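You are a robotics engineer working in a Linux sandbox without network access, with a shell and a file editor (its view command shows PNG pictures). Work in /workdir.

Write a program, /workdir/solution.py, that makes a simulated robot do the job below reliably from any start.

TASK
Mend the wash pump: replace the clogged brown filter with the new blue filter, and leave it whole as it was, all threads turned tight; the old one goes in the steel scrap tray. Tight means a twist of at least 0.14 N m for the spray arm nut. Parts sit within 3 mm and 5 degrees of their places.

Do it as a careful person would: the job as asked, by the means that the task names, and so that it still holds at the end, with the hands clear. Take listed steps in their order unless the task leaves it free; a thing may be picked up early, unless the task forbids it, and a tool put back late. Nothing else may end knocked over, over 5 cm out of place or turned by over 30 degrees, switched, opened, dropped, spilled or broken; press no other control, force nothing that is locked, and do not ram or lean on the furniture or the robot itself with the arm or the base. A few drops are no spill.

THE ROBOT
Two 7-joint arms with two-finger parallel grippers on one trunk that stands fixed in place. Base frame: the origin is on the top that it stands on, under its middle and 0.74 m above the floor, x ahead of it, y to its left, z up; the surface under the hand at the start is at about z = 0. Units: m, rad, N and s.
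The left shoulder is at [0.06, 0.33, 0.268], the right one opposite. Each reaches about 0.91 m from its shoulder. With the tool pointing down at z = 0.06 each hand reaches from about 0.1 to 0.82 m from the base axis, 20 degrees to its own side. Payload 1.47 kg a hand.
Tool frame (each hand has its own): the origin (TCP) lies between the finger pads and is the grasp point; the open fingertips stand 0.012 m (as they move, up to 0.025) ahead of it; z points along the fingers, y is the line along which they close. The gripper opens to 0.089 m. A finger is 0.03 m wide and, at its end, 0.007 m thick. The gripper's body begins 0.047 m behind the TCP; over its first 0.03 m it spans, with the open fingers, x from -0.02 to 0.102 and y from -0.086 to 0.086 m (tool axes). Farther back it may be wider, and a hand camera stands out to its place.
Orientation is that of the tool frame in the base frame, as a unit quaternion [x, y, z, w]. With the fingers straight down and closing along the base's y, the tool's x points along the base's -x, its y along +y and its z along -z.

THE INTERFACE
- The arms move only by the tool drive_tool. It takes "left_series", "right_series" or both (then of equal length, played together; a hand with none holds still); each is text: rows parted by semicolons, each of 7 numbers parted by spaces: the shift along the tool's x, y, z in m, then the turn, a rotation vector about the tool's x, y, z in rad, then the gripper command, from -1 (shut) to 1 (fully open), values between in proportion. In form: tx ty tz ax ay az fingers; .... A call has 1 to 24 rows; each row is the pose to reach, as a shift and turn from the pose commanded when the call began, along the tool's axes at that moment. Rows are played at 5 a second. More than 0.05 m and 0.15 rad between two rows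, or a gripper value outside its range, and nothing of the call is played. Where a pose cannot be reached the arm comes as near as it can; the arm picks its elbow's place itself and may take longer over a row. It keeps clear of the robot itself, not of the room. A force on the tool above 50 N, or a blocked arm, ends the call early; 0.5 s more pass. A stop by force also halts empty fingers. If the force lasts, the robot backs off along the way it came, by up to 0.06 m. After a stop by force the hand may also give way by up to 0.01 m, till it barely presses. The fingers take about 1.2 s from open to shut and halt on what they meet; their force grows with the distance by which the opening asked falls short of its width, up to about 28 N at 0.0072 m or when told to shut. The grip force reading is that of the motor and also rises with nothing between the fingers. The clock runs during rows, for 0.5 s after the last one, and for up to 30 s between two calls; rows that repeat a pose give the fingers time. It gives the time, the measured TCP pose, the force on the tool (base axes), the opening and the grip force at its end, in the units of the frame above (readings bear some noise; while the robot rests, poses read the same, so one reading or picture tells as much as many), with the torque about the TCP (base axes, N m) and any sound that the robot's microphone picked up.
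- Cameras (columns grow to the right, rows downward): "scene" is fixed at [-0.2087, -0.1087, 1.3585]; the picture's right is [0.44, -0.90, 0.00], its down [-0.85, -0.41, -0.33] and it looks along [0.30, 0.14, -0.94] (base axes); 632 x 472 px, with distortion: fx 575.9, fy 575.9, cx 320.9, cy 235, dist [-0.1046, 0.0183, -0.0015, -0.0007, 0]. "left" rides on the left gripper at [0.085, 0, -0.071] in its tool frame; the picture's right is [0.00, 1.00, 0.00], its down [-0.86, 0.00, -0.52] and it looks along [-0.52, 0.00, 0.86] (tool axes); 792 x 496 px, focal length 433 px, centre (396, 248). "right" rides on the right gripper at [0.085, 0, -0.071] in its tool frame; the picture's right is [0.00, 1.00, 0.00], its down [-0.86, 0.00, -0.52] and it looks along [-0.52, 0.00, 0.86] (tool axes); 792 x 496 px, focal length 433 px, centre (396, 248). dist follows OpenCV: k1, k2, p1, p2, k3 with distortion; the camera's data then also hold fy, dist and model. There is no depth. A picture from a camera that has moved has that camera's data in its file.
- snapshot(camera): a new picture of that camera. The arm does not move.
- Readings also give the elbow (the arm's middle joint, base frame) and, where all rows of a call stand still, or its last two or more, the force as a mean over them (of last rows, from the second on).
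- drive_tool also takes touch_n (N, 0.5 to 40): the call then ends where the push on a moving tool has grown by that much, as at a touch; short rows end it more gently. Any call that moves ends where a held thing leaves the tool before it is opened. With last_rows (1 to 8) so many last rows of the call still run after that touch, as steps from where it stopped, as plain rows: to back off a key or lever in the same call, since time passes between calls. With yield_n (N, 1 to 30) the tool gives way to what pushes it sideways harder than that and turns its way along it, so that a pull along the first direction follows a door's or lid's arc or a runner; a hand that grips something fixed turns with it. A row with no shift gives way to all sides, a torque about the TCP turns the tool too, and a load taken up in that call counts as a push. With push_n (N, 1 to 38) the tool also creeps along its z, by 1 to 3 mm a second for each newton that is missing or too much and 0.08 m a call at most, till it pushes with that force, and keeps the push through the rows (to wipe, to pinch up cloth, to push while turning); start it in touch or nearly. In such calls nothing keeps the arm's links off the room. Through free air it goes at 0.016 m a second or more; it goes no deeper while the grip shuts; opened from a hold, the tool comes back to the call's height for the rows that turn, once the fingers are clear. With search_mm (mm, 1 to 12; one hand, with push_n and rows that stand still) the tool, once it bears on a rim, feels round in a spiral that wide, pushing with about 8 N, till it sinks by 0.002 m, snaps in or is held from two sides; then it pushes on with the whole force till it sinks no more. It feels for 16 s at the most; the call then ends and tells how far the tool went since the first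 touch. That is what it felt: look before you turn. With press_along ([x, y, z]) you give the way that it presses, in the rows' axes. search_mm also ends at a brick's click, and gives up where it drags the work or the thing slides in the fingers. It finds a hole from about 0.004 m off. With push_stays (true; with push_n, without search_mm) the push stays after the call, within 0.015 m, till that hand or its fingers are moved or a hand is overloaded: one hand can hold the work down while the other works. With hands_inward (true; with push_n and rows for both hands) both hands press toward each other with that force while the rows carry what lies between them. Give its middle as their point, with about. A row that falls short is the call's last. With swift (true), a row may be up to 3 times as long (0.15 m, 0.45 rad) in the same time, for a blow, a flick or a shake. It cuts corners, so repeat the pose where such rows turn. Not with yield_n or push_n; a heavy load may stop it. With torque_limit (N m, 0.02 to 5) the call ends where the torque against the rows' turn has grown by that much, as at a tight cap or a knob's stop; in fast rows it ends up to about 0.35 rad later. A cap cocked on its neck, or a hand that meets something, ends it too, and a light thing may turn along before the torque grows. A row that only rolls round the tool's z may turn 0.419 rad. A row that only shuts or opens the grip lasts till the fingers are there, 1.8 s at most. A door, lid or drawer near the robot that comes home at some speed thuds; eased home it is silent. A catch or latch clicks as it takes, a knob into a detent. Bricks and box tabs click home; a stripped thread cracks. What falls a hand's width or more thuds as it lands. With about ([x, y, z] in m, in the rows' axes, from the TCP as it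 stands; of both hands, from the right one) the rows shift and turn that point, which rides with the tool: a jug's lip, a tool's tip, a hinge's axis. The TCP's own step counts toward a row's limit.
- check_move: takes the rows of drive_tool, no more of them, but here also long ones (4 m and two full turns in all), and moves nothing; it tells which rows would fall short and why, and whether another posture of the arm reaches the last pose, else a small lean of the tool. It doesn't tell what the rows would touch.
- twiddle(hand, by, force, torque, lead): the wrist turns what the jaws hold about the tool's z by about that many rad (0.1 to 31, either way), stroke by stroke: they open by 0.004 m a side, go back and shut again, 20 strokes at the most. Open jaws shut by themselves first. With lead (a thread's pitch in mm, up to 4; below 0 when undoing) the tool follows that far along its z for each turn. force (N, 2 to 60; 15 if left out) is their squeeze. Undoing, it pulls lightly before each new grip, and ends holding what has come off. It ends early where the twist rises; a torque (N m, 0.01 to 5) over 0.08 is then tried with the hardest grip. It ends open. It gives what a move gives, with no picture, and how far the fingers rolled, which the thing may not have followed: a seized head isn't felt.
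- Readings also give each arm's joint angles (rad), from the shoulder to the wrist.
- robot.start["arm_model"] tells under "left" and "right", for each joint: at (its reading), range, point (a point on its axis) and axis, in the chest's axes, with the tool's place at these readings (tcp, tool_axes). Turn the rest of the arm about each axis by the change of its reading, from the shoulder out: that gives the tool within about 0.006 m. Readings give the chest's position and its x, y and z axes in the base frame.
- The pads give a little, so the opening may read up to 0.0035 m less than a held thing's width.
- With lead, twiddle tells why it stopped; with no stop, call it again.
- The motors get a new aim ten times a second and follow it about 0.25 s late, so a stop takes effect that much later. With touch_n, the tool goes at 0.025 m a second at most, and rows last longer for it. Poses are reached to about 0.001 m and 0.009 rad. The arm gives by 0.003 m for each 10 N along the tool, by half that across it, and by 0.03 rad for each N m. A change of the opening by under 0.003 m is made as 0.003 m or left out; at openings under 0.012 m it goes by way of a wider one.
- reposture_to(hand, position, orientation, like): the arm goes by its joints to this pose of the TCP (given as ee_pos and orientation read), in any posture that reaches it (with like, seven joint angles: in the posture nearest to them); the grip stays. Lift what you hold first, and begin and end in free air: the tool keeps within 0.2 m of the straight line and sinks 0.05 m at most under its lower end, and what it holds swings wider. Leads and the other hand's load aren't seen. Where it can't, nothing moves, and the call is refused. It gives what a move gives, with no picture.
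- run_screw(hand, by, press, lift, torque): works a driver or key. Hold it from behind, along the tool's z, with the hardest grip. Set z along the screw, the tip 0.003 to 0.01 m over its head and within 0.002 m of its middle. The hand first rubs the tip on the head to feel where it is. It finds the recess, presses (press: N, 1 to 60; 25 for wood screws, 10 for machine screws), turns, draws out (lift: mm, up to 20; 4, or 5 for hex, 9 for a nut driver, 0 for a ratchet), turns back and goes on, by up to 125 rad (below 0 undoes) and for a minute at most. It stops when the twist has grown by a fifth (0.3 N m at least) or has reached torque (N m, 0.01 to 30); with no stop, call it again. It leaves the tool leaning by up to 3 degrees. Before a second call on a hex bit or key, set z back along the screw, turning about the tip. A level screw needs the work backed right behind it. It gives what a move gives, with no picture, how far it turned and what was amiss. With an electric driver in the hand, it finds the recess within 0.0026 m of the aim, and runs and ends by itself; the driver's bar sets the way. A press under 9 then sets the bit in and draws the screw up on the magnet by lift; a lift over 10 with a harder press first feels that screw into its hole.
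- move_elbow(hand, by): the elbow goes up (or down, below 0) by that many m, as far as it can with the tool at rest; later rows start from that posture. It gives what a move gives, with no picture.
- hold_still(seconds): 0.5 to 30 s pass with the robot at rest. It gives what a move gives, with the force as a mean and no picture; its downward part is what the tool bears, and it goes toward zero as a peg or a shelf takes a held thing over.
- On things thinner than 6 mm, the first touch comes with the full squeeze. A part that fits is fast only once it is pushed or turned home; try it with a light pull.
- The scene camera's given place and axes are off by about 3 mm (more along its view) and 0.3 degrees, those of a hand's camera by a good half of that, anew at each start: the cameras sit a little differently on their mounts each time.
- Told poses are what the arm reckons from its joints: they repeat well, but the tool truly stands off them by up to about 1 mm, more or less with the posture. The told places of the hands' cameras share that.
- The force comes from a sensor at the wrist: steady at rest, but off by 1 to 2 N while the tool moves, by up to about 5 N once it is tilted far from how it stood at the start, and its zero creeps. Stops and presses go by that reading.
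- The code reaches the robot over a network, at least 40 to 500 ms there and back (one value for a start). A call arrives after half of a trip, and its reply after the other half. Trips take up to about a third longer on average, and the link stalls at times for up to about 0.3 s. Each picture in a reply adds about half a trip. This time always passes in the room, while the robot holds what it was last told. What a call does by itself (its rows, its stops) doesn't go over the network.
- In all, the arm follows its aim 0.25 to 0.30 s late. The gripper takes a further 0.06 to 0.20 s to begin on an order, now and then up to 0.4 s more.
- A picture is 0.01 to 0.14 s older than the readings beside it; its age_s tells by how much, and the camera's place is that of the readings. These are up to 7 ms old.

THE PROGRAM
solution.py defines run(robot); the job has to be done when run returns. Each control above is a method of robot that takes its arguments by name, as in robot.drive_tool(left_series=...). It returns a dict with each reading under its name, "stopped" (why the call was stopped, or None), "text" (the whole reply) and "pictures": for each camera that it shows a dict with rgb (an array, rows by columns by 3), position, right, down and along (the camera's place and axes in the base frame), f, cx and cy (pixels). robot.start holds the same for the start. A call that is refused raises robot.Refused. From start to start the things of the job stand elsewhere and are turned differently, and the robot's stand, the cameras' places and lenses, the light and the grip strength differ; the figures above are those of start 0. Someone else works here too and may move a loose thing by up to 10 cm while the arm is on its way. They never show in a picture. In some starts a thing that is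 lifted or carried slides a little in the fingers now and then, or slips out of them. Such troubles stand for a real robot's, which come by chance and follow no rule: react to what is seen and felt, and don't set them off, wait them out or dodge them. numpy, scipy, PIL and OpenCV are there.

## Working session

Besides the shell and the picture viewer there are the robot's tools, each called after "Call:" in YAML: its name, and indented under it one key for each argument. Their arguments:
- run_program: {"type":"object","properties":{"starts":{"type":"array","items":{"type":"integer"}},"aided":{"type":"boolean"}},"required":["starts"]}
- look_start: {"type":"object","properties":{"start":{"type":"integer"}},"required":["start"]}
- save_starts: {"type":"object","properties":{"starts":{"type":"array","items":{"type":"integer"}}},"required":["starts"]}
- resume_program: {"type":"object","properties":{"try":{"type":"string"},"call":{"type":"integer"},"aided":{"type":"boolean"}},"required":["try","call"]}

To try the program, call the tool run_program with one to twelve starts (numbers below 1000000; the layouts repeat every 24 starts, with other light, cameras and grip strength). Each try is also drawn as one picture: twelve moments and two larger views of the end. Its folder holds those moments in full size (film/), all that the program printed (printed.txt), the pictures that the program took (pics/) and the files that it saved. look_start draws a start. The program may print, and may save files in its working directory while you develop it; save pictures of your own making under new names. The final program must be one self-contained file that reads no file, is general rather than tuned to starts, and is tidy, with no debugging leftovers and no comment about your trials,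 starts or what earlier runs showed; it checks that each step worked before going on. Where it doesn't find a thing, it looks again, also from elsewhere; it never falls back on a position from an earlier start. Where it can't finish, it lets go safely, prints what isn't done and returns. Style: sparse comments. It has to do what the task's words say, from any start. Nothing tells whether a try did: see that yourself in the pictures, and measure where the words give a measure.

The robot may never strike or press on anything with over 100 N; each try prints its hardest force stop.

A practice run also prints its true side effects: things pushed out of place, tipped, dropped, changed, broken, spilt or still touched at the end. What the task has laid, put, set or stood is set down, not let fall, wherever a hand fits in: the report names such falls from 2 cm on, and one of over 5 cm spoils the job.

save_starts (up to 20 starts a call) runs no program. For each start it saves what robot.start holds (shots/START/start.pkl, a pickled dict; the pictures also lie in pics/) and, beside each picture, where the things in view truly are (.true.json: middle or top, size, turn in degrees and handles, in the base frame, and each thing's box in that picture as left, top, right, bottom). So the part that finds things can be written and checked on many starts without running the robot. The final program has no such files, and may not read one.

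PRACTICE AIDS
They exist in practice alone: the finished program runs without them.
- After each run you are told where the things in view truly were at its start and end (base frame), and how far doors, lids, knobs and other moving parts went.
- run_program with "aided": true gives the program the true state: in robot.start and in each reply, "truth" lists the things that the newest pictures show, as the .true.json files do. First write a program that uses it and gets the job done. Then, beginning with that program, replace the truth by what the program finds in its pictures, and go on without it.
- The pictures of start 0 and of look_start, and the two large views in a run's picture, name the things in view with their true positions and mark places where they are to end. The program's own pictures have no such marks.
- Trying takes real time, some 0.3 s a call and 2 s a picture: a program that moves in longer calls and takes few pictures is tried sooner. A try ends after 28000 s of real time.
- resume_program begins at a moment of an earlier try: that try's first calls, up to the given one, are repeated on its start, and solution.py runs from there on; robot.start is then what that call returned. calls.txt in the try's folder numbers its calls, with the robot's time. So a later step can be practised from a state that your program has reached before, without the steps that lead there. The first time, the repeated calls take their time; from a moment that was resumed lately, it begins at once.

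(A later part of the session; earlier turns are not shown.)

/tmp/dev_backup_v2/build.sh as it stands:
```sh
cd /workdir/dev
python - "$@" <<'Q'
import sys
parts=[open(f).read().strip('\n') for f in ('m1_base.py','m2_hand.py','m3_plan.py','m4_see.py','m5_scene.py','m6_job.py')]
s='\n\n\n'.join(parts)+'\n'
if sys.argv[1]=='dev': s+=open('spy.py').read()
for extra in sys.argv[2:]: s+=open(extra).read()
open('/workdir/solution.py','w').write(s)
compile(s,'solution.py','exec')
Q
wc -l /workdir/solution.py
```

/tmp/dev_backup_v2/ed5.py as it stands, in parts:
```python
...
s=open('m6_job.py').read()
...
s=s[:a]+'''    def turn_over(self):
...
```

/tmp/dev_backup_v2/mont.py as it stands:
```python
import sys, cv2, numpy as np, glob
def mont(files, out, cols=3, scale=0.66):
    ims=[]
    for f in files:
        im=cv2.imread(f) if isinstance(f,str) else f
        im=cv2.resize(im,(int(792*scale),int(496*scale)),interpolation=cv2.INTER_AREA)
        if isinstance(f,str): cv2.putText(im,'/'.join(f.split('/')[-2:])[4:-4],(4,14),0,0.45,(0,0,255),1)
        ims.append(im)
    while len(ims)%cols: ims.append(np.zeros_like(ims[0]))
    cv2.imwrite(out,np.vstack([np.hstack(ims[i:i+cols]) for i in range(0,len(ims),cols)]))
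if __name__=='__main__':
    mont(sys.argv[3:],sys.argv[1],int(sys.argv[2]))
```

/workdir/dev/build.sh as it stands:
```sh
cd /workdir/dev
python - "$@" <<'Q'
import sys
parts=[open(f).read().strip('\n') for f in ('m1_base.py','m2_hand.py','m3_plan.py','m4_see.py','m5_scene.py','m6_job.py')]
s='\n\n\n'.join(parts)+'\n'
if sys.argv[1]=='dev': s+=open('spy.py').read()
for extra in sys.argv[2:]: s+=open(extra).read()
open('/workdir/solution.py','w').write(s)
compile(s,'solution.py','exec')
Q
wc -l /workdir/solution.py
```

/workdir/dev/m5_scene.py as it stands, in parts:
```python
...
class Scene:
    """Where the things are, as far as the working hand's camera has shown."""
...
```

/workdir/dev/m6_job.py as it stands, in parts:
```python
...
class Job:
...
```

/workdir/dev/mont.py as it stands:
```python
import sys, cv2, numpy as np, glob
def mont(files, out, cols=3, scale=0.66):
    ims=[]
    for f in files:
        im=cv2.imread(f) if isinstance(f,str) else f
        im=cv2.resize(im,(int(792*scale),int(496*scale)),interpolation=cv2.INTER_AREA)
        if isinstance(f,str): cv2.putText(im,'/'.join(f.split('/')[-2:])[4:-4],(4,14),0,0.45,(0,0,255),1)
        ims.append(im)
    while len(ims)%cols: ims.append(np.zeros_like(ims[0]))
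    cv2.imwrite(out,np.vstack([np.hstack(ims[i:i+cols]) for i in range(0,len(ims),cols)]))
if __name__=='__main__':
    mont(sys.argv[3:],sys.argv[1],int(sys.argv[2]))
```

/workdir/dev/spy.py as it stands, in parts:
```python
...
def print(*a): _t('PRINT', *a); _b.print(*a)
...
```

Call:
run_program:
  starts: [134,135,136,137,138,139,140,141,142,143,144,145]
  aided: false

```text
start 134: the program ran to its end; ended at 617 s after 328 calls; force stops 0; side effects: none; picture: runs/034_start134/film.png
truly, at the start (base frame, m): blue filter middle [0.247, 0.406, 0.015], turned -23.0 degrees; white spray arm middle [0.17, 0.15, 0.087], turned -90.0 degrees; spray arm nut middle [0.17, 0.15, 0.11], turned -90.0 degrees; clogged brown filter middle [0.17, 0.15, 0.061], turned -90.0 degrees; pump scrap top [0.2, -0.16, 0.004], turned -90.0 degrees; leaflet middle [0.459, 0.042, 0.133], turned -83.0 degrees
truly, at the end (base frame, m): blue filter middle [0.17, 0.15, 0.061], turned -103.0 degrees; white spray arm middle [0.17, 0.15, 0.087], turned -90.0 degrees; spray arm nut middle [0.17, 0.15, 0.11], turned -78.0 degrees; clogged brown filter middle [0.2, -0.161, 0.019], turned -107.0 degrees; pump scrap top [0.2, -0.16, 0.004], turned -90.0 degrees; wash pump middle [0.17, 0.142, 0.057], turned -90.0 degrees; leaflet middle [0.459, 0.042, 0.133], turned -83.0 degrees; steel scrap tray middle [0.2, -0.16, 0.011], turned -90.0 degrees
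The pump has its new filter, the nut is tight and the old filter is in the tray.

start 135: the program ran to its end; ended at 479 s after 326 calls; force stops 0; side effects: none; picture: runs/034_start135/film.png
truly, at the start (base frame, m): blue filter middle [0.225, 0.438, 0.015], turned 66.0 degrees; white spray arm middle [0.17, 0.15, 0.087], turned -90.0 degrees; spray arm nut middle [0.17, 0.15, 0.11], turned -90.0 degrees; clogged brown filter middle [0.17, 0.15, 0.061], turned -90.0 degrees; pump scrap top [0.2, -0.16, 0.004], turned -90.0 degrees; leaflet middle [0.478, 0.136, 0.133], turned -80.0 degrees; wash pump middle [0.17, 0.141, 0.057], turned -90.0 degrees
truly, at the end (base frame, m): blue filter middle [0.171, 0.151, 0.061], turned -26.0 degrees; white spray arm middle [0.171, 0.15, 0.087], turned -90.0 degrees; spray arm nut middle [0.17, 0.15, 0.11], turned -89.0 degrees; clogged brown filter middle [0.2, -0.16, 0.019], turned -106.0 degrees; pump scrap top [0.2, -0.16, 0.004], turned -90.0 degrees; wash pump middle [0.17, 0.142, 0.057], turned -90.0 degrees; leaflet middle [0.478, 0.136, 0.133], turned -80.0 degrees; steel scrap tray middle [0.2, -0.16, 0.011], turned -90.0 degrees
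The pump has its new filter, the nut is tight and the old filter is in the tray.

start 136: the program ran to its end; ended at 469 s after 335 calls; force stops 0; side effects: none; picture: runs/034_start136/film.png
truly, at the start (base frame, m): blue filter middle [0.223, 0.521, 0.015], turned -130.0 degrees; white spray arm middle [0.17, 0.15, 0.087], turned -90.0 degrees; spray arm nut middle [0.17, 0.15, 0.11], turned -90.0 degrees; clogged brown filter middle [0.17, 0.15, 0.061], turned -90.0 degrees; pump scrap top [0.2, -0.16, 0.004], turned -90.0 degrees; leaflet middle [0.424, 0.029, 0.133], turned -93.0 degrees; wash pump middle [0.17, 0.141, 0.057], turned -90.0 degrees; steel scrap tray middle [0.2, -0.16, 0.011], turned -90.0 degrees
truly, at the end (base frame, m): blue filter middle [0.171, 0.15, 0.061], turned 122.0 degrees; white spray arm middle [0.171, 0.149, 0.087], turned -90.0 degrees; spray arm nut middle [0.17, 0.15, 0.11], turned -79.0 degrees; clogged brown filter middle [0.199, -0.161, 0.019], turned -106.0 degrees; pump scrap top [0.2, -0.16, 0.004], turned -90.0 degrees; wash pump middle [0.17, 0.142, 0.057], turned -90.0 degrees; leaflet middle [0.424, 0.029, 0.133], turned -93.0 degrees; steel scrap tray middle [0.2, -0.16, 0.011], turned -90.0 degrees
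The pump has its new filter, the nut is tight and the old filter is in the tray.

start 137: the program ran to its end; ended at 546 s after 373 calls; force stops 0; side effects: none; picture: runs/034_start137/film.png
truly, at the start (base frame, m): blue filter middle [0.279, 0.425, 0.015], turned -139.0 degrees; white spray arm middle [0.17, 0.15, 0.087], turned -90.0 degrees; spray arm nut middle [0.17, 0.15, 0.11], turned -90.0 degrees; clogged brown filter middle [0.17, 0.15, 0.061], turned -90.0 degrees; pump scrap top [0.2, -0.16, 0.004], turned -90.0 degrees; leaflet middle [0.525, 0.273, 0.133], turned -83.0 degrees; wash pump middle [0.17, 0.141, 0.057], turned -90.0 degrees; steel scrap tray middle [0.2, -0.16, 0.011], turned -90.0 degrees
truly, at the end (base frame, m): blue filter middle [0.17, 0.15, 0.061], turned 156.0 degrees; white spray arm middle [0.171, 0.15, 0.087], turned -90.0 degrees; spray arm nut middle [0.17, 0.15, 0.11], turned -44.0 degrees; clogged brown filter middle [0.2, -0.161, 0.019], turned -106.0 degrees; pump scrap top [0.2, -0.16, 0.004], turned -90.0 degrees; wash pump middle [0.17, 0.141, 0.057], turned -90.0 degrees; steel scrap tray middle [0.2, -0.16, 0.011], turned -90.0 degrees; leaflet middle [0.525, 0.273, 0.133], turned -83.0 degrees
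Trying again: the blue filter slipped out of the fingers.
The pump has its new filter, the nut is tight and the old filter is in the tray.

start 138: the program ran to its end; ended at 599 s after 386 calls; force stops 0; side effects: none; picture: runs/034_start138/film.png
truly, at the start (base frame, m): blue filter middle [0.3, 0.419, 0.015], turned 8.0 degrees; white spray arm middle [0.17, 0.15, 0.087], turned -90.0 degrees; spray arm nut middle [0.17, 0.15, 0.11], turned -90.0 degrees; clogged brown filter middle [0.17, 0.15, 0.061], turned -90.0 degrees; pump scrap top [0.2, -0.16, 0.004], turned -90.0 degrees; leaflet middle [0.45, 0.06, 0.133], turned -96.0 degrees; wash pump middle [0.17, 0.141, 0.057], turned -90.0 degrees; steel scrap tray middle [0.2, -0.16, 0.011], turned -90.0 degrees
truly, at the end (base frame, m): blue filter middle [0.17, 0.151, 0.061], turned -72.0 degrees; white spray arm middle [0.17, 0.15, 0.087], turned -90.0 degrees; spray arm nut middle [0.17, 0.151, 0.11], turned -82.0 degrees; clogged brown filter middle [0.2, -0.161, 0.019], turned -106.0 degrees; pump scrap top [0.2, -0.16, 0.004], turned -90.0 degrees; wash pump middle [0.17, 0.143, 0.057], turned -90.0 degrees; leaflet middle [0.45, 0.06, 0.133], turned -96.0 degrees; steel scrap tray middle [0.2, -0.16, 0.011], turned -90.0 degrees
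Trying again: the spray arm slipped out of the fingers.
The pump has its new filter, the nut is tight and the old filter is in the tray.

start 139: the program ran to its end; ended at 544 s after 317 calls; force stops 0; side effects: none; picture: runs/034_start139/film.png
truly, at the start (base frame, m): blue filter middle [0.205, 0.473, 0.015], turned -125.0 degrees; white spray arm middle [0.17, 0.15, 0.087], turned -90.0 degrees; spray arm nut middle [0.17, 0.15, 0.11], turned -90.0 degrees; clogged brown filter middle [0.17, 0.15, 0.061], turned -90.0 degrees; pump scrap top [0.2, -0.16, 0.004], turned -90.0 degrees; leaflet middle [0.534, 0.093, 0.133], turned -87.0 degrees; wash pump middle [0.17, 0.141, 0.057], turned -90.0 degrees; steel scrap tray middle [0.2, -0.16, 0.011], turned -90.0 degrees
truly, at the end (base frame, m): blue filter middle [0.171, 0.15, 0.061], turned 135.0 degrees; white spray arm middle [0.17, 0.149, 0.087], turned -90.0 degrees; spray arm nut middle [0.17, 0.15, 0.11], turned -69.0 degrees; clogged brown filter middle [0.201, -0.162, 0.019], turned -105.0 degrees; pump scrap top [0.2, -0.16, 0.004], turned -90.0 degrees; wash pump middle [0.17, 0.142, 0.057], turned -90.0 degrees; leaflet middle [0.534, 0.093, 0.133], turned -87.0 degrees; steel scrap tray middle [0.2, -0.16, 0.011], turned -90.0 degrees
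The pump has its new filter, the nut is tight and the old filter is in the tray.

start 140: the program ran to its end; ended at 479 s after 320 calls; force stops 0; side effects: none; picture: runs/034_start140/film.png
truly, at the start (base frame, m): white spray arm middle [0.17, 0.15, 0.087], turned -90.0 degrees; spray arm nut middle [0.17, 0.15, 0.11], turned -90.0 degrees; clogged brown filter middle [0.17, 0.15, 0.061], turned -90.0 degrees; pump scrap top [0.2, -0.16, 0.004], turned -90.0 degrees; leaflet middle [0.447, 0.041, 0.133], turned -93.0 degrees; wash pump middle [0.17, 0.141, 0.057], turned -90.0 degrees; steel scrap tray middle [0.2, -0.16, 0.011], turned -90.0 degrees
truly, at the end (base frame, m): blue filter middle [0.17, 0.15, 0.061], turned 8.0 degrees; white spray arm middle [0.17, 0.15, 0.087], turned -90.0 degrees; spray arm nut middle [0.17, 0.15, 0.11], turned -83.0 degrees; clogged brown filter middle [0.201, -0.16, 0.019], turned -106.0 degrees; pump scrap top [0.2, -0.16, 0.004], turned -90.0 degrees; wash pump middle [0.17, 0.142, 0.057], turned -90.0 degrees; leaflet middle [0.447, 0.041, 0.133], turned -93.0 degrees; steel scrap tray middle [0.2, -0.16, 0.011], turned -90.0 degrees
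The pump has its new filter, the nut is tight and the old filter is in the tray.

start 141: the program ran to its end; ended at 439 s after 338 calls; force stops 0; side effects: none; picture: runs/034_start141/film.png
truly, at the start (base frame, m): blue filter middle [0.294, 0.394, 0.015], turned 69.0 degrees; white spray arm middle [0.17, 0.15, 0.087], turned -90.0 degrees; spray arm nut middle [0.17, 0.15, 0.11], turned -90.0 degrees; clogged brown filter middle [0.17, 0.15, 0.061], turned -90.0 degrees; pump scrap top [0.2, -0.16, 0.004], turned -90.0 degrees; leaflet middle [0.52, 0.093, 0.133], turned -86.0 degrees; wash pump middle [0.17, 0.141, 0.057], turned -90.0 degrees; steel scrap tray middle [0.2, -0.16, 0.011], turned -90.0 degrees
truly, at the end (base frame, m): blue filter middle [0.17, 0.15, 0.061], turned -4.0 degrees; white spray arm middle [0.17, 0.149, 0.087], turned -90.0 degrees; spray arm nut middle [0.17, 0.15, 0.11], turned -69.0 degrees; clogged brown filter middle [0.2, -0.161, 0.019], turned -105.0 degrees; pump scrap top [0.2, -0.16, 0.004], turned -90.0 degrees; wash pump middle [0.17, 0.142, 0.057], turned -90.0 degrees; leaflet middle [0.52, 0.093, 0.133], turned -86.0 degrees; steel scrap tray middle [0.2, -0.16, 0.011], turned -90.0 degrees
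The pump has its new filter, the nut is tight and the old filter is in the tray.

start 142: the program ran to its end; ended at 553 s after 317 calls; force stops 0; side effects: none; picture: runs/034_start142/film.png
truly, at the start (base frame, m): white spray arm middle [0.17, 0.15, 0.087], turned -90.0 degrees; spray arm nut middle [0.17, 0.15, 0.11], turned -90.0 degrees; clogged brown filter middle [0.17, 0.15, 0.061], turned -90.0 degrees; pump scrap top [0.2, -0.16, 0.004], turned -90.0 degrees; leaflet middle [0.436, 0.254, 0.133], turned -77.0 degrees; wash pump middle [0.17, 0.141, 0.057], turned -90.0 degrees; steel scrap tray middle [0.2, -0.16, 0.011], turned -90.0 degrees
truly, at the end (base frame, m): blue filter middle [0.171, 0.151, 0.061], turned 106.0 degrees; white spray arm middle [0.17, 0.15, 0.087], turned -90.0 degrees; spray arm nut middle [0.17, 0.15, 0.11], turned -95.0 degrees; clogged brown filter middle [0.2, -0.161, 0.019], turned -106.0 degrees; pump scrap top [0.2, -0.16, 0.004], turned -90.0 degrees; wash pump middle [0.17, 0.142, 0.057], turned -90.0 degrees; leaflet middle [0.436, 0.254, 0.133], turned -77.0 degrees; steel scrap tray middle [0.2, -0.16, 0.011], turned -90.0 degrees
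The pump has its new filter, the nut is tight and the old filter is in the tray.

start 143: the program ran to its end; ended at 428 s after 317 calls; force stops 0; side effects: none; picture: runs/034_start143/film.png
truly, at the start (base frame, m): blue filter middle [0.295, 0.428, 0.015], turned -53.0 degrees; white spray arm middle [0.17, 0.15, 0.087], turned -90.0 degrees; spray arm nut middle [0.17, 0.15, 0.11], turned -90.0 degrees; clogged brown filter middle [0.17, 0.15, 0.061], turned -90.0 degrees; pump scrap top [0.2, -0.16, 0.004], turned -90.0 degrees; leaflet middle [0.523, 0.196, 0.133], turned -96.0 degrees; wash pump middle [0.17, 0.141, 0.057], turned -90.0 degrees; steel scrap tray middle [0.2, -0.16, 0.011], turned -90.0 degrees
truly, at the end (base frame, m): blue filter middle [0.17, 0.151, 0.061], turned -134.0 degrees; white spray arm middle [0.17, 0.15, 0.087], turned -90.0 degrees; spray arm nut middle [0.17, 0.151, 0.11], turned -55.0 degrees; clogged brown filter middle [0.2, -0.161, 0.019], turned -105.0 degrees; pump scrap top [0.2, -0.16, 0.004], turned -90.0 degrees; wash pump middle [0.17, 0.142, 0.057], turned -90.0 degrees; leaflet middle [0.523, 0.196, 0.133], turned -96.0 degrees; steel scrap tray middle [0.2, -0.16, 0.011], turned -90.0 degrees
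The pump has its new filter, the nut is tight and the old filter is in the tray.

start 144: the program ran to its end; ended at 431 s after 320 calls; force stops 0; side effects: none; picture: runs/034_start144/film.png
truly, at the start (base frame, m): blue filter middle [0.314, 0.475, 0.015], turned 3.0 degrees; white spray arm middle [0.17, 0.15, 0.087], turned -90.0 degrees; spray arm nut middle [0.17, 0.15, 0.11], turned -90.0 degrees; clogged brown filter middle [0.17, 0.15, 0.061], turned -90.0 degrees; leaflet middle [0.488, 0.162, 0.133], turned -91.0 degrees; wash pump middle [0.17, 0.141, 0.057], turned -90.0 degrees; steel scrap tray middle [0.2, -0.16, 0.011], turned -90.0 degrees
truly, at the end (base frame, m): blue filter middle [0.171, 0.151, 0.061], turned -86.0 degrees; white spray arm middle [0.17, 0.15, 0.087], turned -90.0 degrees; spray arm nut middle [0.17, 0.15, 0.11], turned -103.0 degrees; clogged brown filter middle [0.2, -0.161, 0.019], turned -106.0 degrees; wash pump middle [0.17, 0.142, 0.057], turned -90.0 degrees; leaflet middle [0.488, 0.162, 0.133], turned -91.0 degrees; steel scrap tray middle [0.2, -0.16, 0.011], turned -90.0 degrees
The pump has its new filter, the nut is tight and the old filter is in the tray.

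start 145: the program ran to its end; ended at 536 s after 342 calls; force stops 0; side effects: none; picture: runs/034_start145/film.png
truly, at the start (base frame, m): white spray arm middle [0.17, 0.15, 0.087], turned -90.0 degrees; spray arm nut middle [0.17, 0.15, 0.11], turned -90.0 degrees; clogged brown filter middle [0.17, 0.15, 0.061], turned -90.0 degrees; pump scrap top [0.2, -0.16, 0.004], turned -90.0 degrees; leaflet middle [0.475, 0.137, 0.133], turned -90.0 degrees; wash pump middle [0.17, 0.141, 0.057], turned -90.0 degrees; steel scrap tray middle [0.2, -0.16, 0.011], turned -90.0 degrees
truly, at the end (base frame, m): blue filter middle [0.171, 0.15, 0.061], turned -24.0 degrees; white spray arm middle [0.17, 0.15, 0.087], turned -90.0 degrees; spray arm nut middle [0.17, 0.15, 0.11], turned -88.0 degrees; clogged brown filter middle [0.201, -0.161, 0.019], turned -106.0 degrees; pump scrap top [0.2, -0.16, 0.004], turned -90.0 degrees; wash pump middle [0.17, 0.142, 0.057], turned -90.0 degrees; leaflet middle [0.475, 0.137, 0.133], turned -90.0 degrees; steel scrap tray middle [0.2, -0.16, 0.011], turned -90.0 degrees
The pump has its new filter, the nut is tight and the old filter is in the tray.
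```

```bash
cd /workdir/dev; f=$(for s in 134 135 136 137 138 139 140 141 142 143 144 145; do ls ../runs/034_start$s/pics/*_left.png | tail -1; done); python mont.py /tmp/me.png 3 $f
cat > miss.py <<'E'


_seen = set()
_search = Scene.search
def _miss(s, name, views, near=None):
    if name not in _seen:
        _seen.add(name); print('pretend miss', name); return False
    return _search(s, name, views, near)
Scene.search = _miss
_steps = Job.steps
Job.steps = lambda s: [_steps(s)[0], ('show', lambda: print({n: p.p.round(4) for n, p in s.things.items()}))]
E
bash build.sh dev miss.py
```

```text
1538 /workdir/solution.py
```

View /tmp/me.png

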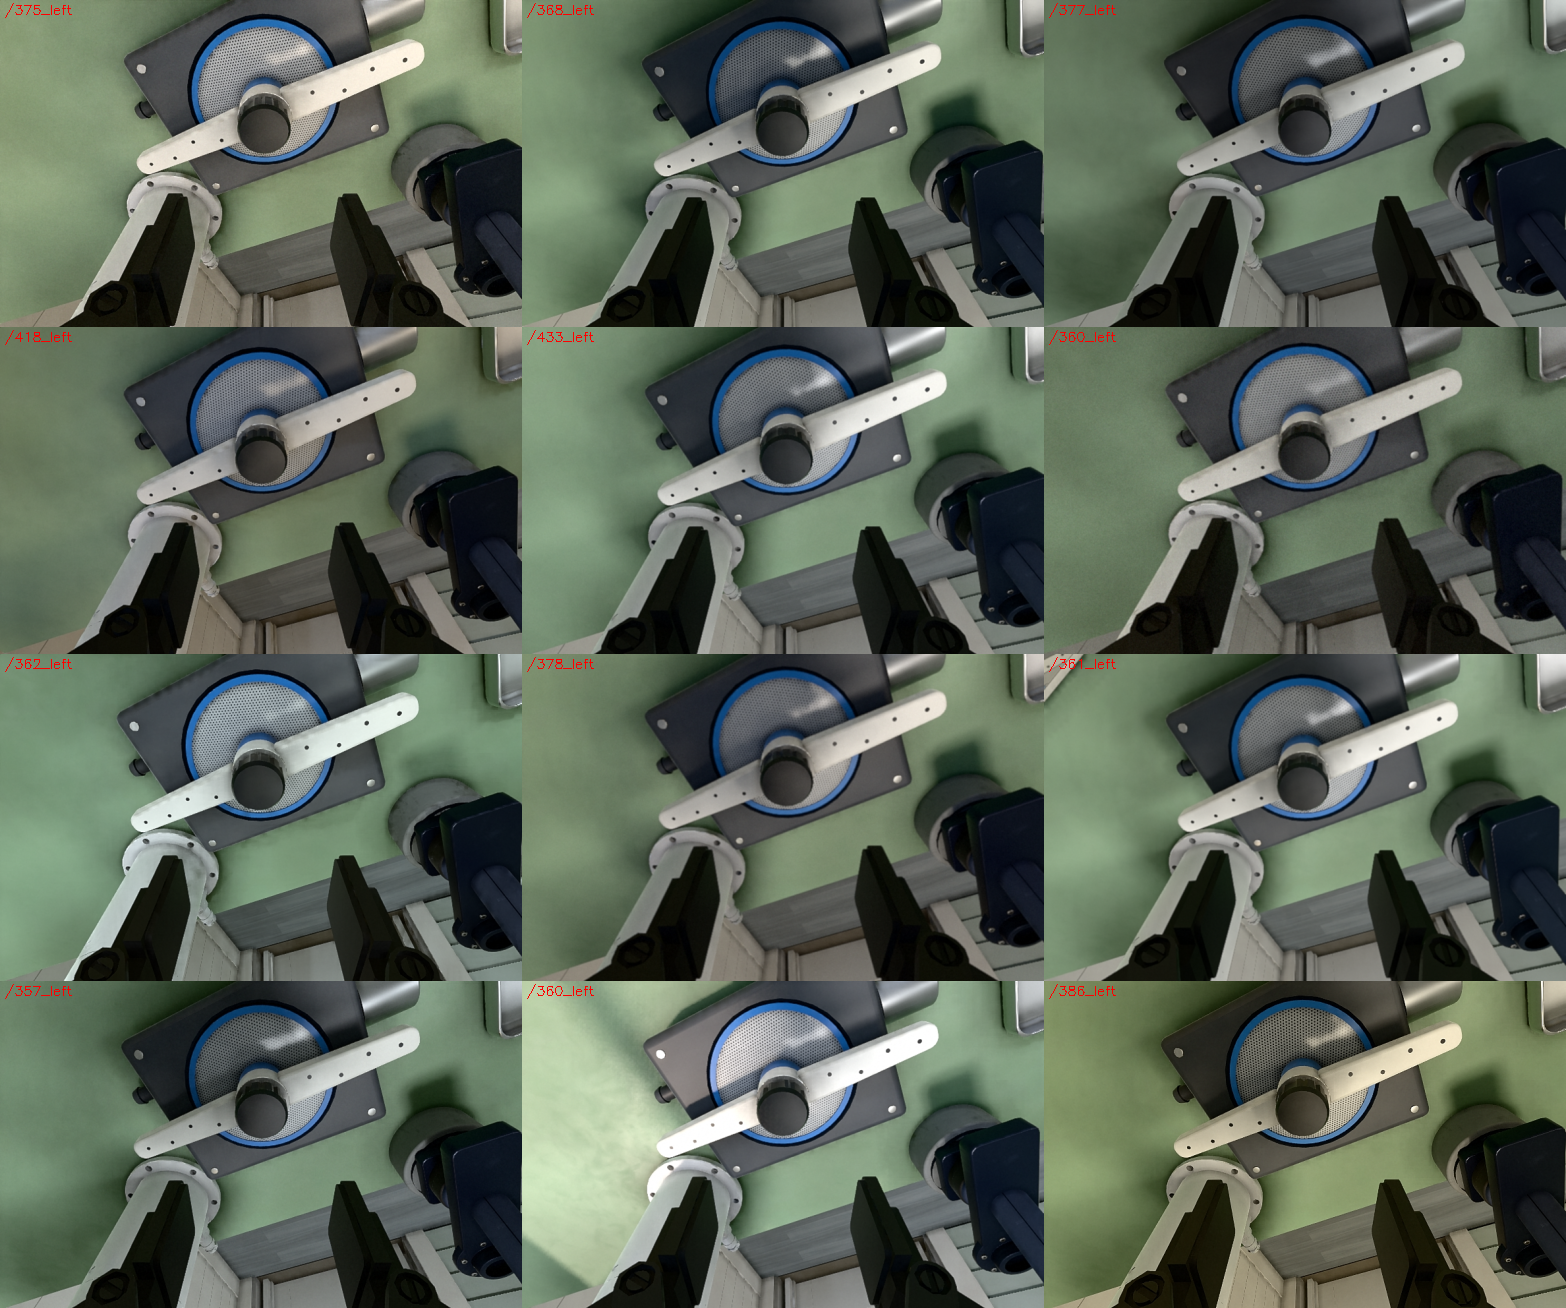

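Call:
run_program:
  starts: [102,130]
  aided: true

```text
start 102: the program ran to its end; ended at 163 s after 92 calls; force stops 0; side effects: none; picture: runs/035_start102/film.png
truly, at the start (base frame, m): blue filter middle [0.231, 0.382, 0.015], turned -83.0 degrees; white spray arm middle [0.17, 0.15, 0.087], turned -90.0 degrees; spray arm nut middle [0.17, 0.15, 0.11], turned -90.0 degrees; clogged brown filter middle [0.17, 0.15, 0.061], turned -90.0 degrees; pump scrap top [0.2, -0.16, 0.004], turned -90.0 degrees; leaflet middle [0.475, 0.122, 0.133], turned -102.0 degrees; wash pump middle [0.17, 0.141, 0.057], turned -90.0 degrees; steel scrap tray middle [0.2, -0.16, 0.011], turned -90.0 degrees
truly, at the end (base frame, m): blue filter middle [0.231, 0.382, 0.015], turned -83.0 degrees; white spray arm middle [0.17, 0.15, 0.087], turned -90.0 degrees; spray arm nut middle [0.17, 0.15, 0.11], turned -90.0 degrees; clogged brown filter middle [0.17, 0.15, 0.061], turned -90.0 degrees; pump scrap top [0.2, -0.16, 0.004], turned -90.0 degrees; wash pump middle [0.17, 0.141, 0.057], turned -90.0 degrees; leaflet middle [0.475, 0.122, 0.133], turned -102.0 degrees; steel scrap tray middle [0.2, -0.16, 0.011], turned -90.0 degrees
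pretend miss leaflet
pretend miss pump
pretend miss tray
pretend miss blue filter
{'brown filter': array([0.1684, 0.1492, 0.046 ]), 'nut': array([0.1684, 0.1492, 0.1   ]), 'pump': array([0.1684, 0.1492, 0.    ]), 'spray arm': array([0.1684, 0.1492, 0.076 ]), 'leaflet': array([0.4726, 0.1216, 0.    ]), 'tray': array([ 0.199 , -0.1612,  0.    ]), 'blue filter': array([0.2294, 0.3805, 0.    ])}
The pump has its new filter, the nut is tight and the old filter is in the tray.

start 130: the program ran to its end; ended at 191 s after 90 calls; force stops 0; side effects: none; picture: runs/035_start130/film.png
truly, at the start (base frame, m): blue filter middle [0.072, 0.5, 0.015], turned 124.0 degrees; white spray arm middle [0.17, 0.15, 0.087], turned -90.0 degrees; spray arm nut middle [0.17, 0.15, 0.11], turned -90.0 degrees; clogged brown filter middle [0.17, 0.15, 0.061], turned -90.0 degrees; leaflet middle [0.49, 0.133, 0.133], turned -94.0 degrees; wash pump middle [0.17, 0.141, 0.057], turned -90.0 degrees; steel scrap tray middle [0.2, -0.16, 0.011], turned -90.0 degrees
truly, at the end (base frame, m): blue filter middle [0.072, 0.5, 0.015], turned 124.0 degrees; white spray arm middle [0.17, 0.15, 0.087], turned -90.0 degrees; spray arm nut middle [0.17, 0.15, 0.11], turned -90.0 degrees; clogged brown filter middle [0.17, 0.15, 0.061], turned -90.0 degrees; pump scrap top [0.2, -0.16, 0.004], turned -90.0 degrees; steel scrap tray middle [0.2, -0.16, 0.011], turned -90.0 degrees
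pretend miss leaflet
pretend miss pump
pretend miss tray
pretend miss blue filter
{'brown filter': array([0.1711, 0.1496, 0.046 ]), 'nut': array([0.1711, 0.1496, 0.1   ]), 'pump': array([0.1711, 0.1496, 0.    ]), 'spray arm': array([0.1711, 0.1496, 0.076 ]), 'leaflet': array([ 0.4907,  0.1319, -0.    ]), 'tray': array([ 0.2015, -0.1613,  0.    ]), 'blue filter': array([0.0726, 0.4997, 0.    ])}
The pump has its new filter, the nut is tight and the old filter is in the tray.
```

```bash
cd /workdir/dev; bash build.sh final; cmp ../solution.py keep/v3_final.py && cmp ../solution.py ../runs/034_start145/solution.py && echo same
```

```text
1458 /workdir/solution.py
same
```

Call:
run_program:
  starts: [146,147,148,149,150,151,152,153,154,155,156,157]
  aided: false

```text
start 146: the program ran to its end; ended at 507 s after 362 calls; force stops 0; side effects: none; picture: runs/036_start146/film.png
truly, at the start (base frame, m): blue filter middle [0.324, 0.421, 0.015], turned 3.0 degrees; white spray arm middle [0.17, 0.15, 0.087], turned -90.0 degrees; spray arm nut middle [0.17, 0.15, 0.11], turned -90.0 degrees; clogged brown filter middle [0.17, 0.15, 0.061], turned -90.0 degrees; pump scrap top [0.2, -0.16, 0.004], turned -90.0 degrees; leaflet middle [0.497, 0.098, 0.133], turned -100.0 degrees; wash pump middle [0.17, 0.141, 0.057], turned -90.0 degrees
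truly, at the end (base frame, m): blue filter middle [0.17, 0.15, 0.061], turned -73.0 degrees; white spray arm middle [0.17, 0.15, 0.087], turned -91.0 degrees; spray arm nut middle [0.17, 0.15, 0.11], turned -87.0 degrees; clogged brown filter middle [0.201, -0.161, 0.019], turned -105.0 degrees; pump scrap top [0.2, -0.16, 0.004], turned -90.0 degrees; wash pump middle [0.17, 0.142, 0.057], turned -90.0 degrees; leaflet middle [0.497, 0.098, 0.133], turned -100.0 degrees; steel scrap tray middle [0.2, -0.16, 0.011], turned -90.0 degrees
Trying again: the spray arm slipped out of the fingers.
The pump has its new filter, the nut is tight and the old filter is in the tray.

start 147: the program ran to its end; ended at 502 s after 319 calls; force stops 0; side effects: none; picture: runs/036_start147/film.png
truly, at the start (base frame, m): blue filter middle [0.218, 0.409, 0.015], turned 82.0 degrees; white spray arm middle [0.17, 0.15, 0.087], turned -90.0 degrees; spray arm nut middle [0.17, 0.15, 0.11], turned -90.0 degrees; clogged brown filter middle [0.17, 0.15, 0.061], turned -90.0 degrees; pump scrap top [0.2, -0.16, 0.004], turned -90.0 degrees; leaflet middle [0.464, 0.213, 0.133], turned -86.0 degrees; wash pump middle [0.17, 0.141, 0.057], turned -90.0 degrees; steel scrap tray middle [0.2, -0.16, 0.011], turned -90.0 degrees
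truly, at the end (base frame, m): blue filter middle [0.17, 0.151, 0.061], turned -5.0 degrees; white spray arm middle [0.17, 0.15, 0.087], turned -90.0 degrees; spray arm nut middle [0.17, 0.151, 0.11], turned -80.0 degrees; clogged brown filter middle [0.201, -0.161, 0.019], turned -106.0 degrees; pump scrap top [0.2, -0.16, 0.004], turned -90.0 degrees; wash pump middle [0.17, 0.142, 0.057], turned -90.0 degrees; leaflet middle [0.464, 0.213, 0.133], turned -86.0 degrees; steel scrap tray middle [0.2, -0.16, 0.011], turned -90.0 degrees
The pump has its new filter, the nut is tight and the old filter is in the tray.

start 148: the program ran to its end; ended at 897 s after 470 calls; force stops 0; side effects: none; picture: runs/036_start148/film.png
truly, at the start (base frame, m): blue filter middle [0.151, 0.542, 0.015], turned 107.0 degrees; white spray arm middle [0.17, 0.15, 0.087], turned -90.0 degrees; spray arm nut middle [0.17, 0.15, 0.11], turned -90.0 degrees; clogged brown filter middle [0.17, 0.15, 0.061], turned -90.0 degrees; pump scrap top [0.2, -0.16, 0.004], turned -90.0 degrees; leaflet middle [0.475, 0.251, 0.133], turned -73.0 degrees; wash pump middle [0.17, 0.141, 0.057], turned -90.0 degrees; steel scrap tray middle [0.2, -0.16, 0.011], turned -90.0 degrees
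truly, at the end (base frame, m): blue filter middle [0.17, 0.149, 0.061], turned -12.0 degrees; white spray arm middle [0.358, -0.07, 0.011], turned -45.0 degrees; spray arm nut middle [0.341, 0.018, 0.01], turned -72.0 degrees; clogged brown filter middle [0.201, -0.161, 0.019], turned -106.0 degrees; pump scrap top [0.2, -0.16, 0.004], turned -90.0 degrees; wash pump middle [0.17, 0.141, 0.057], turned -90.0 degrees; leaflet middle [0.475, 0.251, 0.133], turned -73.0 degrees; steel scrap tray middle [0.2, -0.16, 0.011], turned -90.0 degrees
Trying again: the blue filter doesn't sit right.
Trying again: the blue filter doesn't sit right.
Trying again: the blue filter doesn't sit right.
Trying again: the blue filter doesn't sit right.
Trying again: the blue filter doesn't sit right.
Trying again: the blue filter doesn't sit right.
Stopped: the blue filter doesn't sit right. Not done: fit the blue filter; refit the spray arm; screw the nut tight; check the result.

start 149: the program ran to its end; ended at 466 s after 334 calls; force stops 0; side effects: none; picture: runs/036_start149/film.png
truly, at the start (base frame, m): blue filter middle [0.226, 0.411, 0.015], turned -23.0 degrees; white spray arm middle [0.17, 0.15, 0.087], turned -90.0 degrees; spray arm nut middle [0.17, 0.15, 0.11], turned -90.0 degrees; clogged brown filter middle [0.17, 0.15, 0.061], turned -90.0 degrees; pump scrap top [0.2, -0.16, 0.004], turned -90.0 degrees; leaflet middle [0.517, 0.105, 0.133], turned -85.0 degrees; wash pump middle [0.17, 0.141, 0.057], turned -90.0 degrees; steel scrap tray middle [0.2, -0.16, 0.011], turned -90.0 degrees
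truly, at the end (base frame, m): blue filter middle [0.17, 0.149, 0.061], turned -107.0 degrees; white spray arm middle [0.17, 0.149, 0.087], turned -90.0 degrees; spray arm nut middle [0.17, 0.15, 0.11], turned -79.0 degrees; clogged brown filter middle [0.2, -0.162, 0.019], turned -105.0 degrees; pump scrap top [0.2, -0.16, 0.004], turned -90.0 degrees; wash pump middle [0.17, 0.141, 0.057], turned -90.0 degrees; leaflet middle [0.517, 0.105, 0.133], turned -85.0 degrees; steel scrap tray middle [0.2, -0.16, 0.011], turned -90.0 degrees
The pump has its new filter, the nut is tight and the old filter is in the tray.

start 150: the program ran to its end; ended at 454 s after 345 calls; force stops 0; side effects: none; picture: runs/036_start150/film.png
truly, at the start (base frame, m): blue filter middle [0.231, 0.382, 0.015], turned -83.0 degrees; white spray arm middle [0.17, 0.15, 0.087], turned -90.0 degrees; spray arm nut middle [0.17, 0.15, 0.11], turned -90.0 degrees; clogged brown filter middle [0.17, 0.15, 0.061], turned -90.0 degrees; leaflet middle [0.475, 0.121, 0.133], turned -102.0 degrees; wash pump middle [0.17, 0.141, 0.057], turned -90.0 degrees; steel scrap tray middle [0.2, -0.16, 0.011], turned -90.0 degrees
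truly, at the end (base frame, m): blue filter middle [0.171, 0.151, 0.061], turned -158.0 degrees; white spray arm middle [0.17, 0.15, 0.087], turned -90.0 degrees; spray arm nut middle [0.171, 0.151, 0.11], turned -83.0 degrees; clogged brown filter middle [0.2, -0.161, 0.019], turned -106.0 degrees; pump scrap top [0.2, -0.16, 0.004], turned -90.0 degrees; wash pump middle [0.171, 0.142, 0.057], turned -90.0 degrees; leaflet middle [0.475, 0.121, 0.133], turned -102.0 degrees; steel scrap tray middle [0.2, -0.16, 0.011], turned -90.0 degrees
The pump has its new filter, the nut is tight and the old filter is in the tray.

start 151: the program ran to its end; ended at 432 s after 321 calls; force stops 0; side effects: none; picture: runs/036_start151/film.png
truly, at the start (base frame, m): blue filter middle [0.279, 0.452, 0.015], turned 147.0 degrees; white spray arm middle [0.17, 0.15, 0.087], turned -90.0 degrees; spray arm nut middle [0.17, 0.15, 0.11], turned -90.0 degrees; clogged brown filter middle [0.17, 0.15, 0.061], turned -90.0 degrees; pump scrap top [0.2, -0.16, 0.004], turned -90.0 degrees; leaflet middle [0.512, 0.044, 0.133], turned -101.0 degrees; wash pump middle [0.17, 0.141, 0.057], turned -90.0 degrees; steel scrap tray middle [0.2, -0.16, 0.011], turned -90.0 degrees
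truly, at the end (base frame, m): blue filter middle [0.172, 0.153, 0.061], turned 60.0 degrees; white spray arm middle [0.172, 0.152, 0.087], turned -90.0 degrees; spray arm nut middle [0.171, 0.153, 0.11], turned -105.0 degrees; clogged brown filter middle [0.201, -0.161, 0.019], turned -106.0 degrees; pump scrap top [0.2, -0.16, 0.004], turned -90.0 degrees; wash pump middle [0.171, 0.144, 0.057], turned -91.0 degrees; leaflet middle [0.512, 0.044, 0.133], turned -101.0 degrees; steel scrap tray middle [0.2, -0.16, 0.011], turned -90.0 degrees
The pump has its new filter, the nut is tight and the old filter is in the tray.

start 152: the program ran to its end; ended at 534 s after 327 calls; force stops 0; side effects: none; picture: runs/036_start152/film.png
truly, at the start (base frame, m): blue filter middle [0.213, 0.396, 0.015], turned 138.0 degrees; white spray arm middle [0.17, 0.15, 0.087], turned -90.0 degrees; spray arm nut middle [0.17, 0.15, 0.11], turned -90.0 degrees; clogged brown filter middle [0.17, 0.15, 0.061], turned -90.0 degrees; pump scrap top [0.2, -0.16, 0.004], turned -90.0 degrees; leaflet middle [0.474, 0.016, 0.133], turned -84.0 degrees; wash pump middle [0.17, 0.141, 0.057], turned -90.0 degrees
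truly, at the end (base frame, m): blue filter middle [0.17, 0.151, 0.061], turned 56.0 degrees; white spray arm middle [0.171, 0.151, 0.087], turned -90.0 degrees; spray arm nut middle [0.171, 0.152, 0.11], turned -89.0 degrees; clogged brown filter middle [0.2, -0.161, 0.019], turned -106.0 degrees; pump scrap top [0.2, -0.16, 0.004], turned -90.0 degrees; wash pump middle [0.171, 0.143, 0.057], turned -90.0 degrees; leaflet middle [0.474, 0.016, 0.133], turned -84.0 degrees; steel scrap tray middle [0.2, -0.16, 0.011], turned -90.0 degrees
The pump has its new filter, the nut is tight and the old filter is in the tray.

start 153: the program ran to its end; ended at 558 s after 321 calls; force stops 0; side effects: none; picture: runs/036_start153/film.png
truly, at the start (base frame, m): white spray arm middle [0.17, 0.15, 0.087], turned -90.0 degrees; spray arm nut middle [0.17, 0.15, 0.11], turned -90.0 degrees; clogged brown filter middle [0.17, 0.15, 0.061], turned -90.0 degrees; pump scrap top [0.2, -0.16, 0.004], turned -90.0 degrees; leaflet middle [0.47, 0.153, 0.133], turned -80.0 degrees; wash pump middle [0.17, 0.141, 0.057], turned -90.0 degrees
truly, at the end (base frame, m): blue filter middle [0.171, 0.15, 0.061], turned -171.0 degrees; white spray arm middle [0.17, 0.149, 0.087], turned -90.0 degrees; spray arm nut middle [0.17, 0.15, 0.11], turned -73.0 degrees; clogged brown filter middle [0.2, -0.162, 0.019], turned -109.0 degrees; pump scrap top [0.2, -0.16, 0.004], turned -90.0 degrees; wash pump middle [0.17, 0.141, 0.057], turned -90.0 degrees; leaflet middle [0.47, 0.153, 0.133], turned -80.0 degrees; steel scrap tray middle [0.2, -0.16, 0.011], turned -90.0 degrees
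The pump has its new filter, the nut is tight and the old filter is in the tray.

start 154: the program ran to its end; ended at 465 s after 340 calls; force stops 0; side effects: none; picture: runs/036_start154/film.png
truly, at the start (base frame, m): blue filter middle [0.072, 0.5, 0.015], turned 124.0 degrees; white spray arm middle [0.17, 0.15, 0.087], turned -90.0 degrees; spray arm nut middle [0.17, 0.15, 0.11], turned -90.0 degrees; clogged brown filter middle [0.17, 0.15, 0.061], turned -90.0 degrees; leaflet middle [0.49, 0.133, 0.133], turned -94.0 degrees; wash pump middle [0.17, 0.141, 0.057], turned -90.0 degrees
truly, at the end (base frame, m): blue filter middle [0.17, 0.15, 0.061], turned -20.0 degrees; white spray arm middle [0.17, 0.15, 0.087], turned -90.0 degrees; spray arm nut middle [0.17, 0.15, 0.11], turned -90.0 degrees; clogged brown filter middle [0.201, -0.161, 0.019], turned -105.0 degrees; wash pump middle [0.17, 0.142, 0.057], turned -90.0 degrees; leaflet middle [0.49, 0.133, 0.133], turned -94.0 degrees; steel scrap tray middle [0.2, -0.16, 0.011], turned -90.0 degrees
The pump has its new filter, the nut is tight and the old filter is in the tray.

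start 155: the program ran to its end; ended at 590 s after 345 calls; force stops 0; side effects: none; picture: runs/036_start155/film.png
truly, at the start (base frame, m): blue filter middle [0.271, 0.491, 0.015], turned 14.0 degrees; white spray arm middle [0.17, 0.15, 0.087], turned -90.0 degrees; spray arm nut middle [0.17, 0.15, 0.11], turned -90.0 degrees; clogged brown filter middle [0.17, 0.15, 0.061], turned -90.0 degrees; pump scrap top [0.2, -0.16, 0.004], turned -90.0 degrees; leaflet middle [0.492, 0.066, 0.133], turned -80.0 degrees; wash pump middle [0.17, 0.141, 0.057], turned -90.0 degrees; steel scrap tray middle [0.2, -0.16, 0.011], turned -90.0 degrees
truly, at the end (base frame, m): blue filter middle [0.17, 0.15, 0.061], turned -103.0 degrees; white spray arm middle [0.17, 0.149, 0.087], turned -90.0 degrees; spray arm nut middle [0.17, 0.15, 0.11], turned -86.0 degrees; clogged brown filter middle [0.2, -0.162, 0.019], turned -106.0 degrees; pump scrap top [0.2, -0.16, 0.004], turned -90.0 degrees; wash pump middle [0.17, 0.142, 0.057], turned -90.0 degrees; leaflet middle [0.492, 0.066, 0.133], turned -80.0 degrees; steel scrap tray middle [0.2, -0.16, 0.011], turned -90.0 degrees
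The pump has its new filter, the nut is tight and the old filter is in the tray.

start 156: the program ran to its end; ended at 636 s after 357 calls; force stops 0; side effects: none; picture: runs/036_start156/film.png
truly, at the start (base frame, m): blue filter middle [0.216, 0.391, 0.015], turned 18.0 degrees; white spray arm middle [0.17, 0.15, 0.087], turned -90.0 degrees; spray arm nut middle [0.17, 0.15, 0.11], turned -90.0 degrees; clogged brown filter middle [0.17, 0.15, 0.061], turned -90.0 degrees; pump scrap top [0.2, -0.16, 0.004], turned -90.0 degrees; leaflet middle [0.509, 0.074, 0.133], turned -91.0 degrees; wash pump middle [0.17, 0.141, 0.057], turned -90.0 degrees
truly, at the end (base frame, m): blue filter middle [0.171, 0.15, 0.061], turned -62.0 degrees; white spray arm middle [0.17, 0.15, 0.087], turned -90.0 degrees; spray arm nut middle [0.17, 0.15, 0.11], turned -92.0 degrees; clogged brown filter middle [0.2, -0.163, 0.019], turned -105.0 degrees; pump scrap top [0.2, -0.16, 0.004], turned -90.0 degrees; wash pump middle [0.17, 0.142, 0.057], turned -90.0 degrees; leaflet middle [0.509, 0.074, 0.133], turned -91.0 degrees; steel scrap tray middle [0.2, -0.16, 0.011], turned -90.0 degrees
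The pump has its new filter, the nut is tight and the old filter is in the tray.

start 157: the program ran to its end; ended at 527 s after 347 calls; force stops 0; side effects: none; picture: runs/036_start157/film.png
truly, at the start (base frame, m): blue filter middle [0.318, 0.453, 0.015], turned 163.0 degrees; white spray arm middle [0.17, 0.15, 0.087], turned -90.0 degrees; spray arm nut middle [0.17, 0.15, 0.11], turned -90.0 degrees; clogged brown filter middle [0.17, 0.15, 0.061], turned -90.0 degrees; pump scrap top [0.2, -0.16, 0.004], turned -90.0 degrees; leaflet middle [0.541, 0.148, 0.133], turned -93.0 degrees; wash pump middle [0.17, 0.141, 0.057], turned -90.0 degrees; steel scrap tray middle [0.2, -0.16, 0.011], turned -90.0 degrees
truly, at the end (base frame, m): blue filter middle [0.17, 0.15, 0.061], turned 79.0 degrees; white spray arm middle [0.17, 0.149, 0.087], turned -90.0 degrees; spray arm nut middle [0.17, 0.15, 0.11], turned -45.0 degrees; clogged brown filter middle [0.2, -0.161, 0.019], turned -109.0 degrees; pump scrap top [0.2, -0.16, 0.004], turned -90.0 degrees; wash pump middle [0.17, 0.142, 0.057], turned -90.0 degrees; steel scrap tray middle [0.2, -0.16, 0.011], turned -90.0 degrees; leaflet middle [0.541, 0.148, 0.133], turned -93.0 degrees
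Trying again: the spray arm slipped out of the fingers.
The pump has its new filter, the nut is tight and the old filter is in the tray.
```

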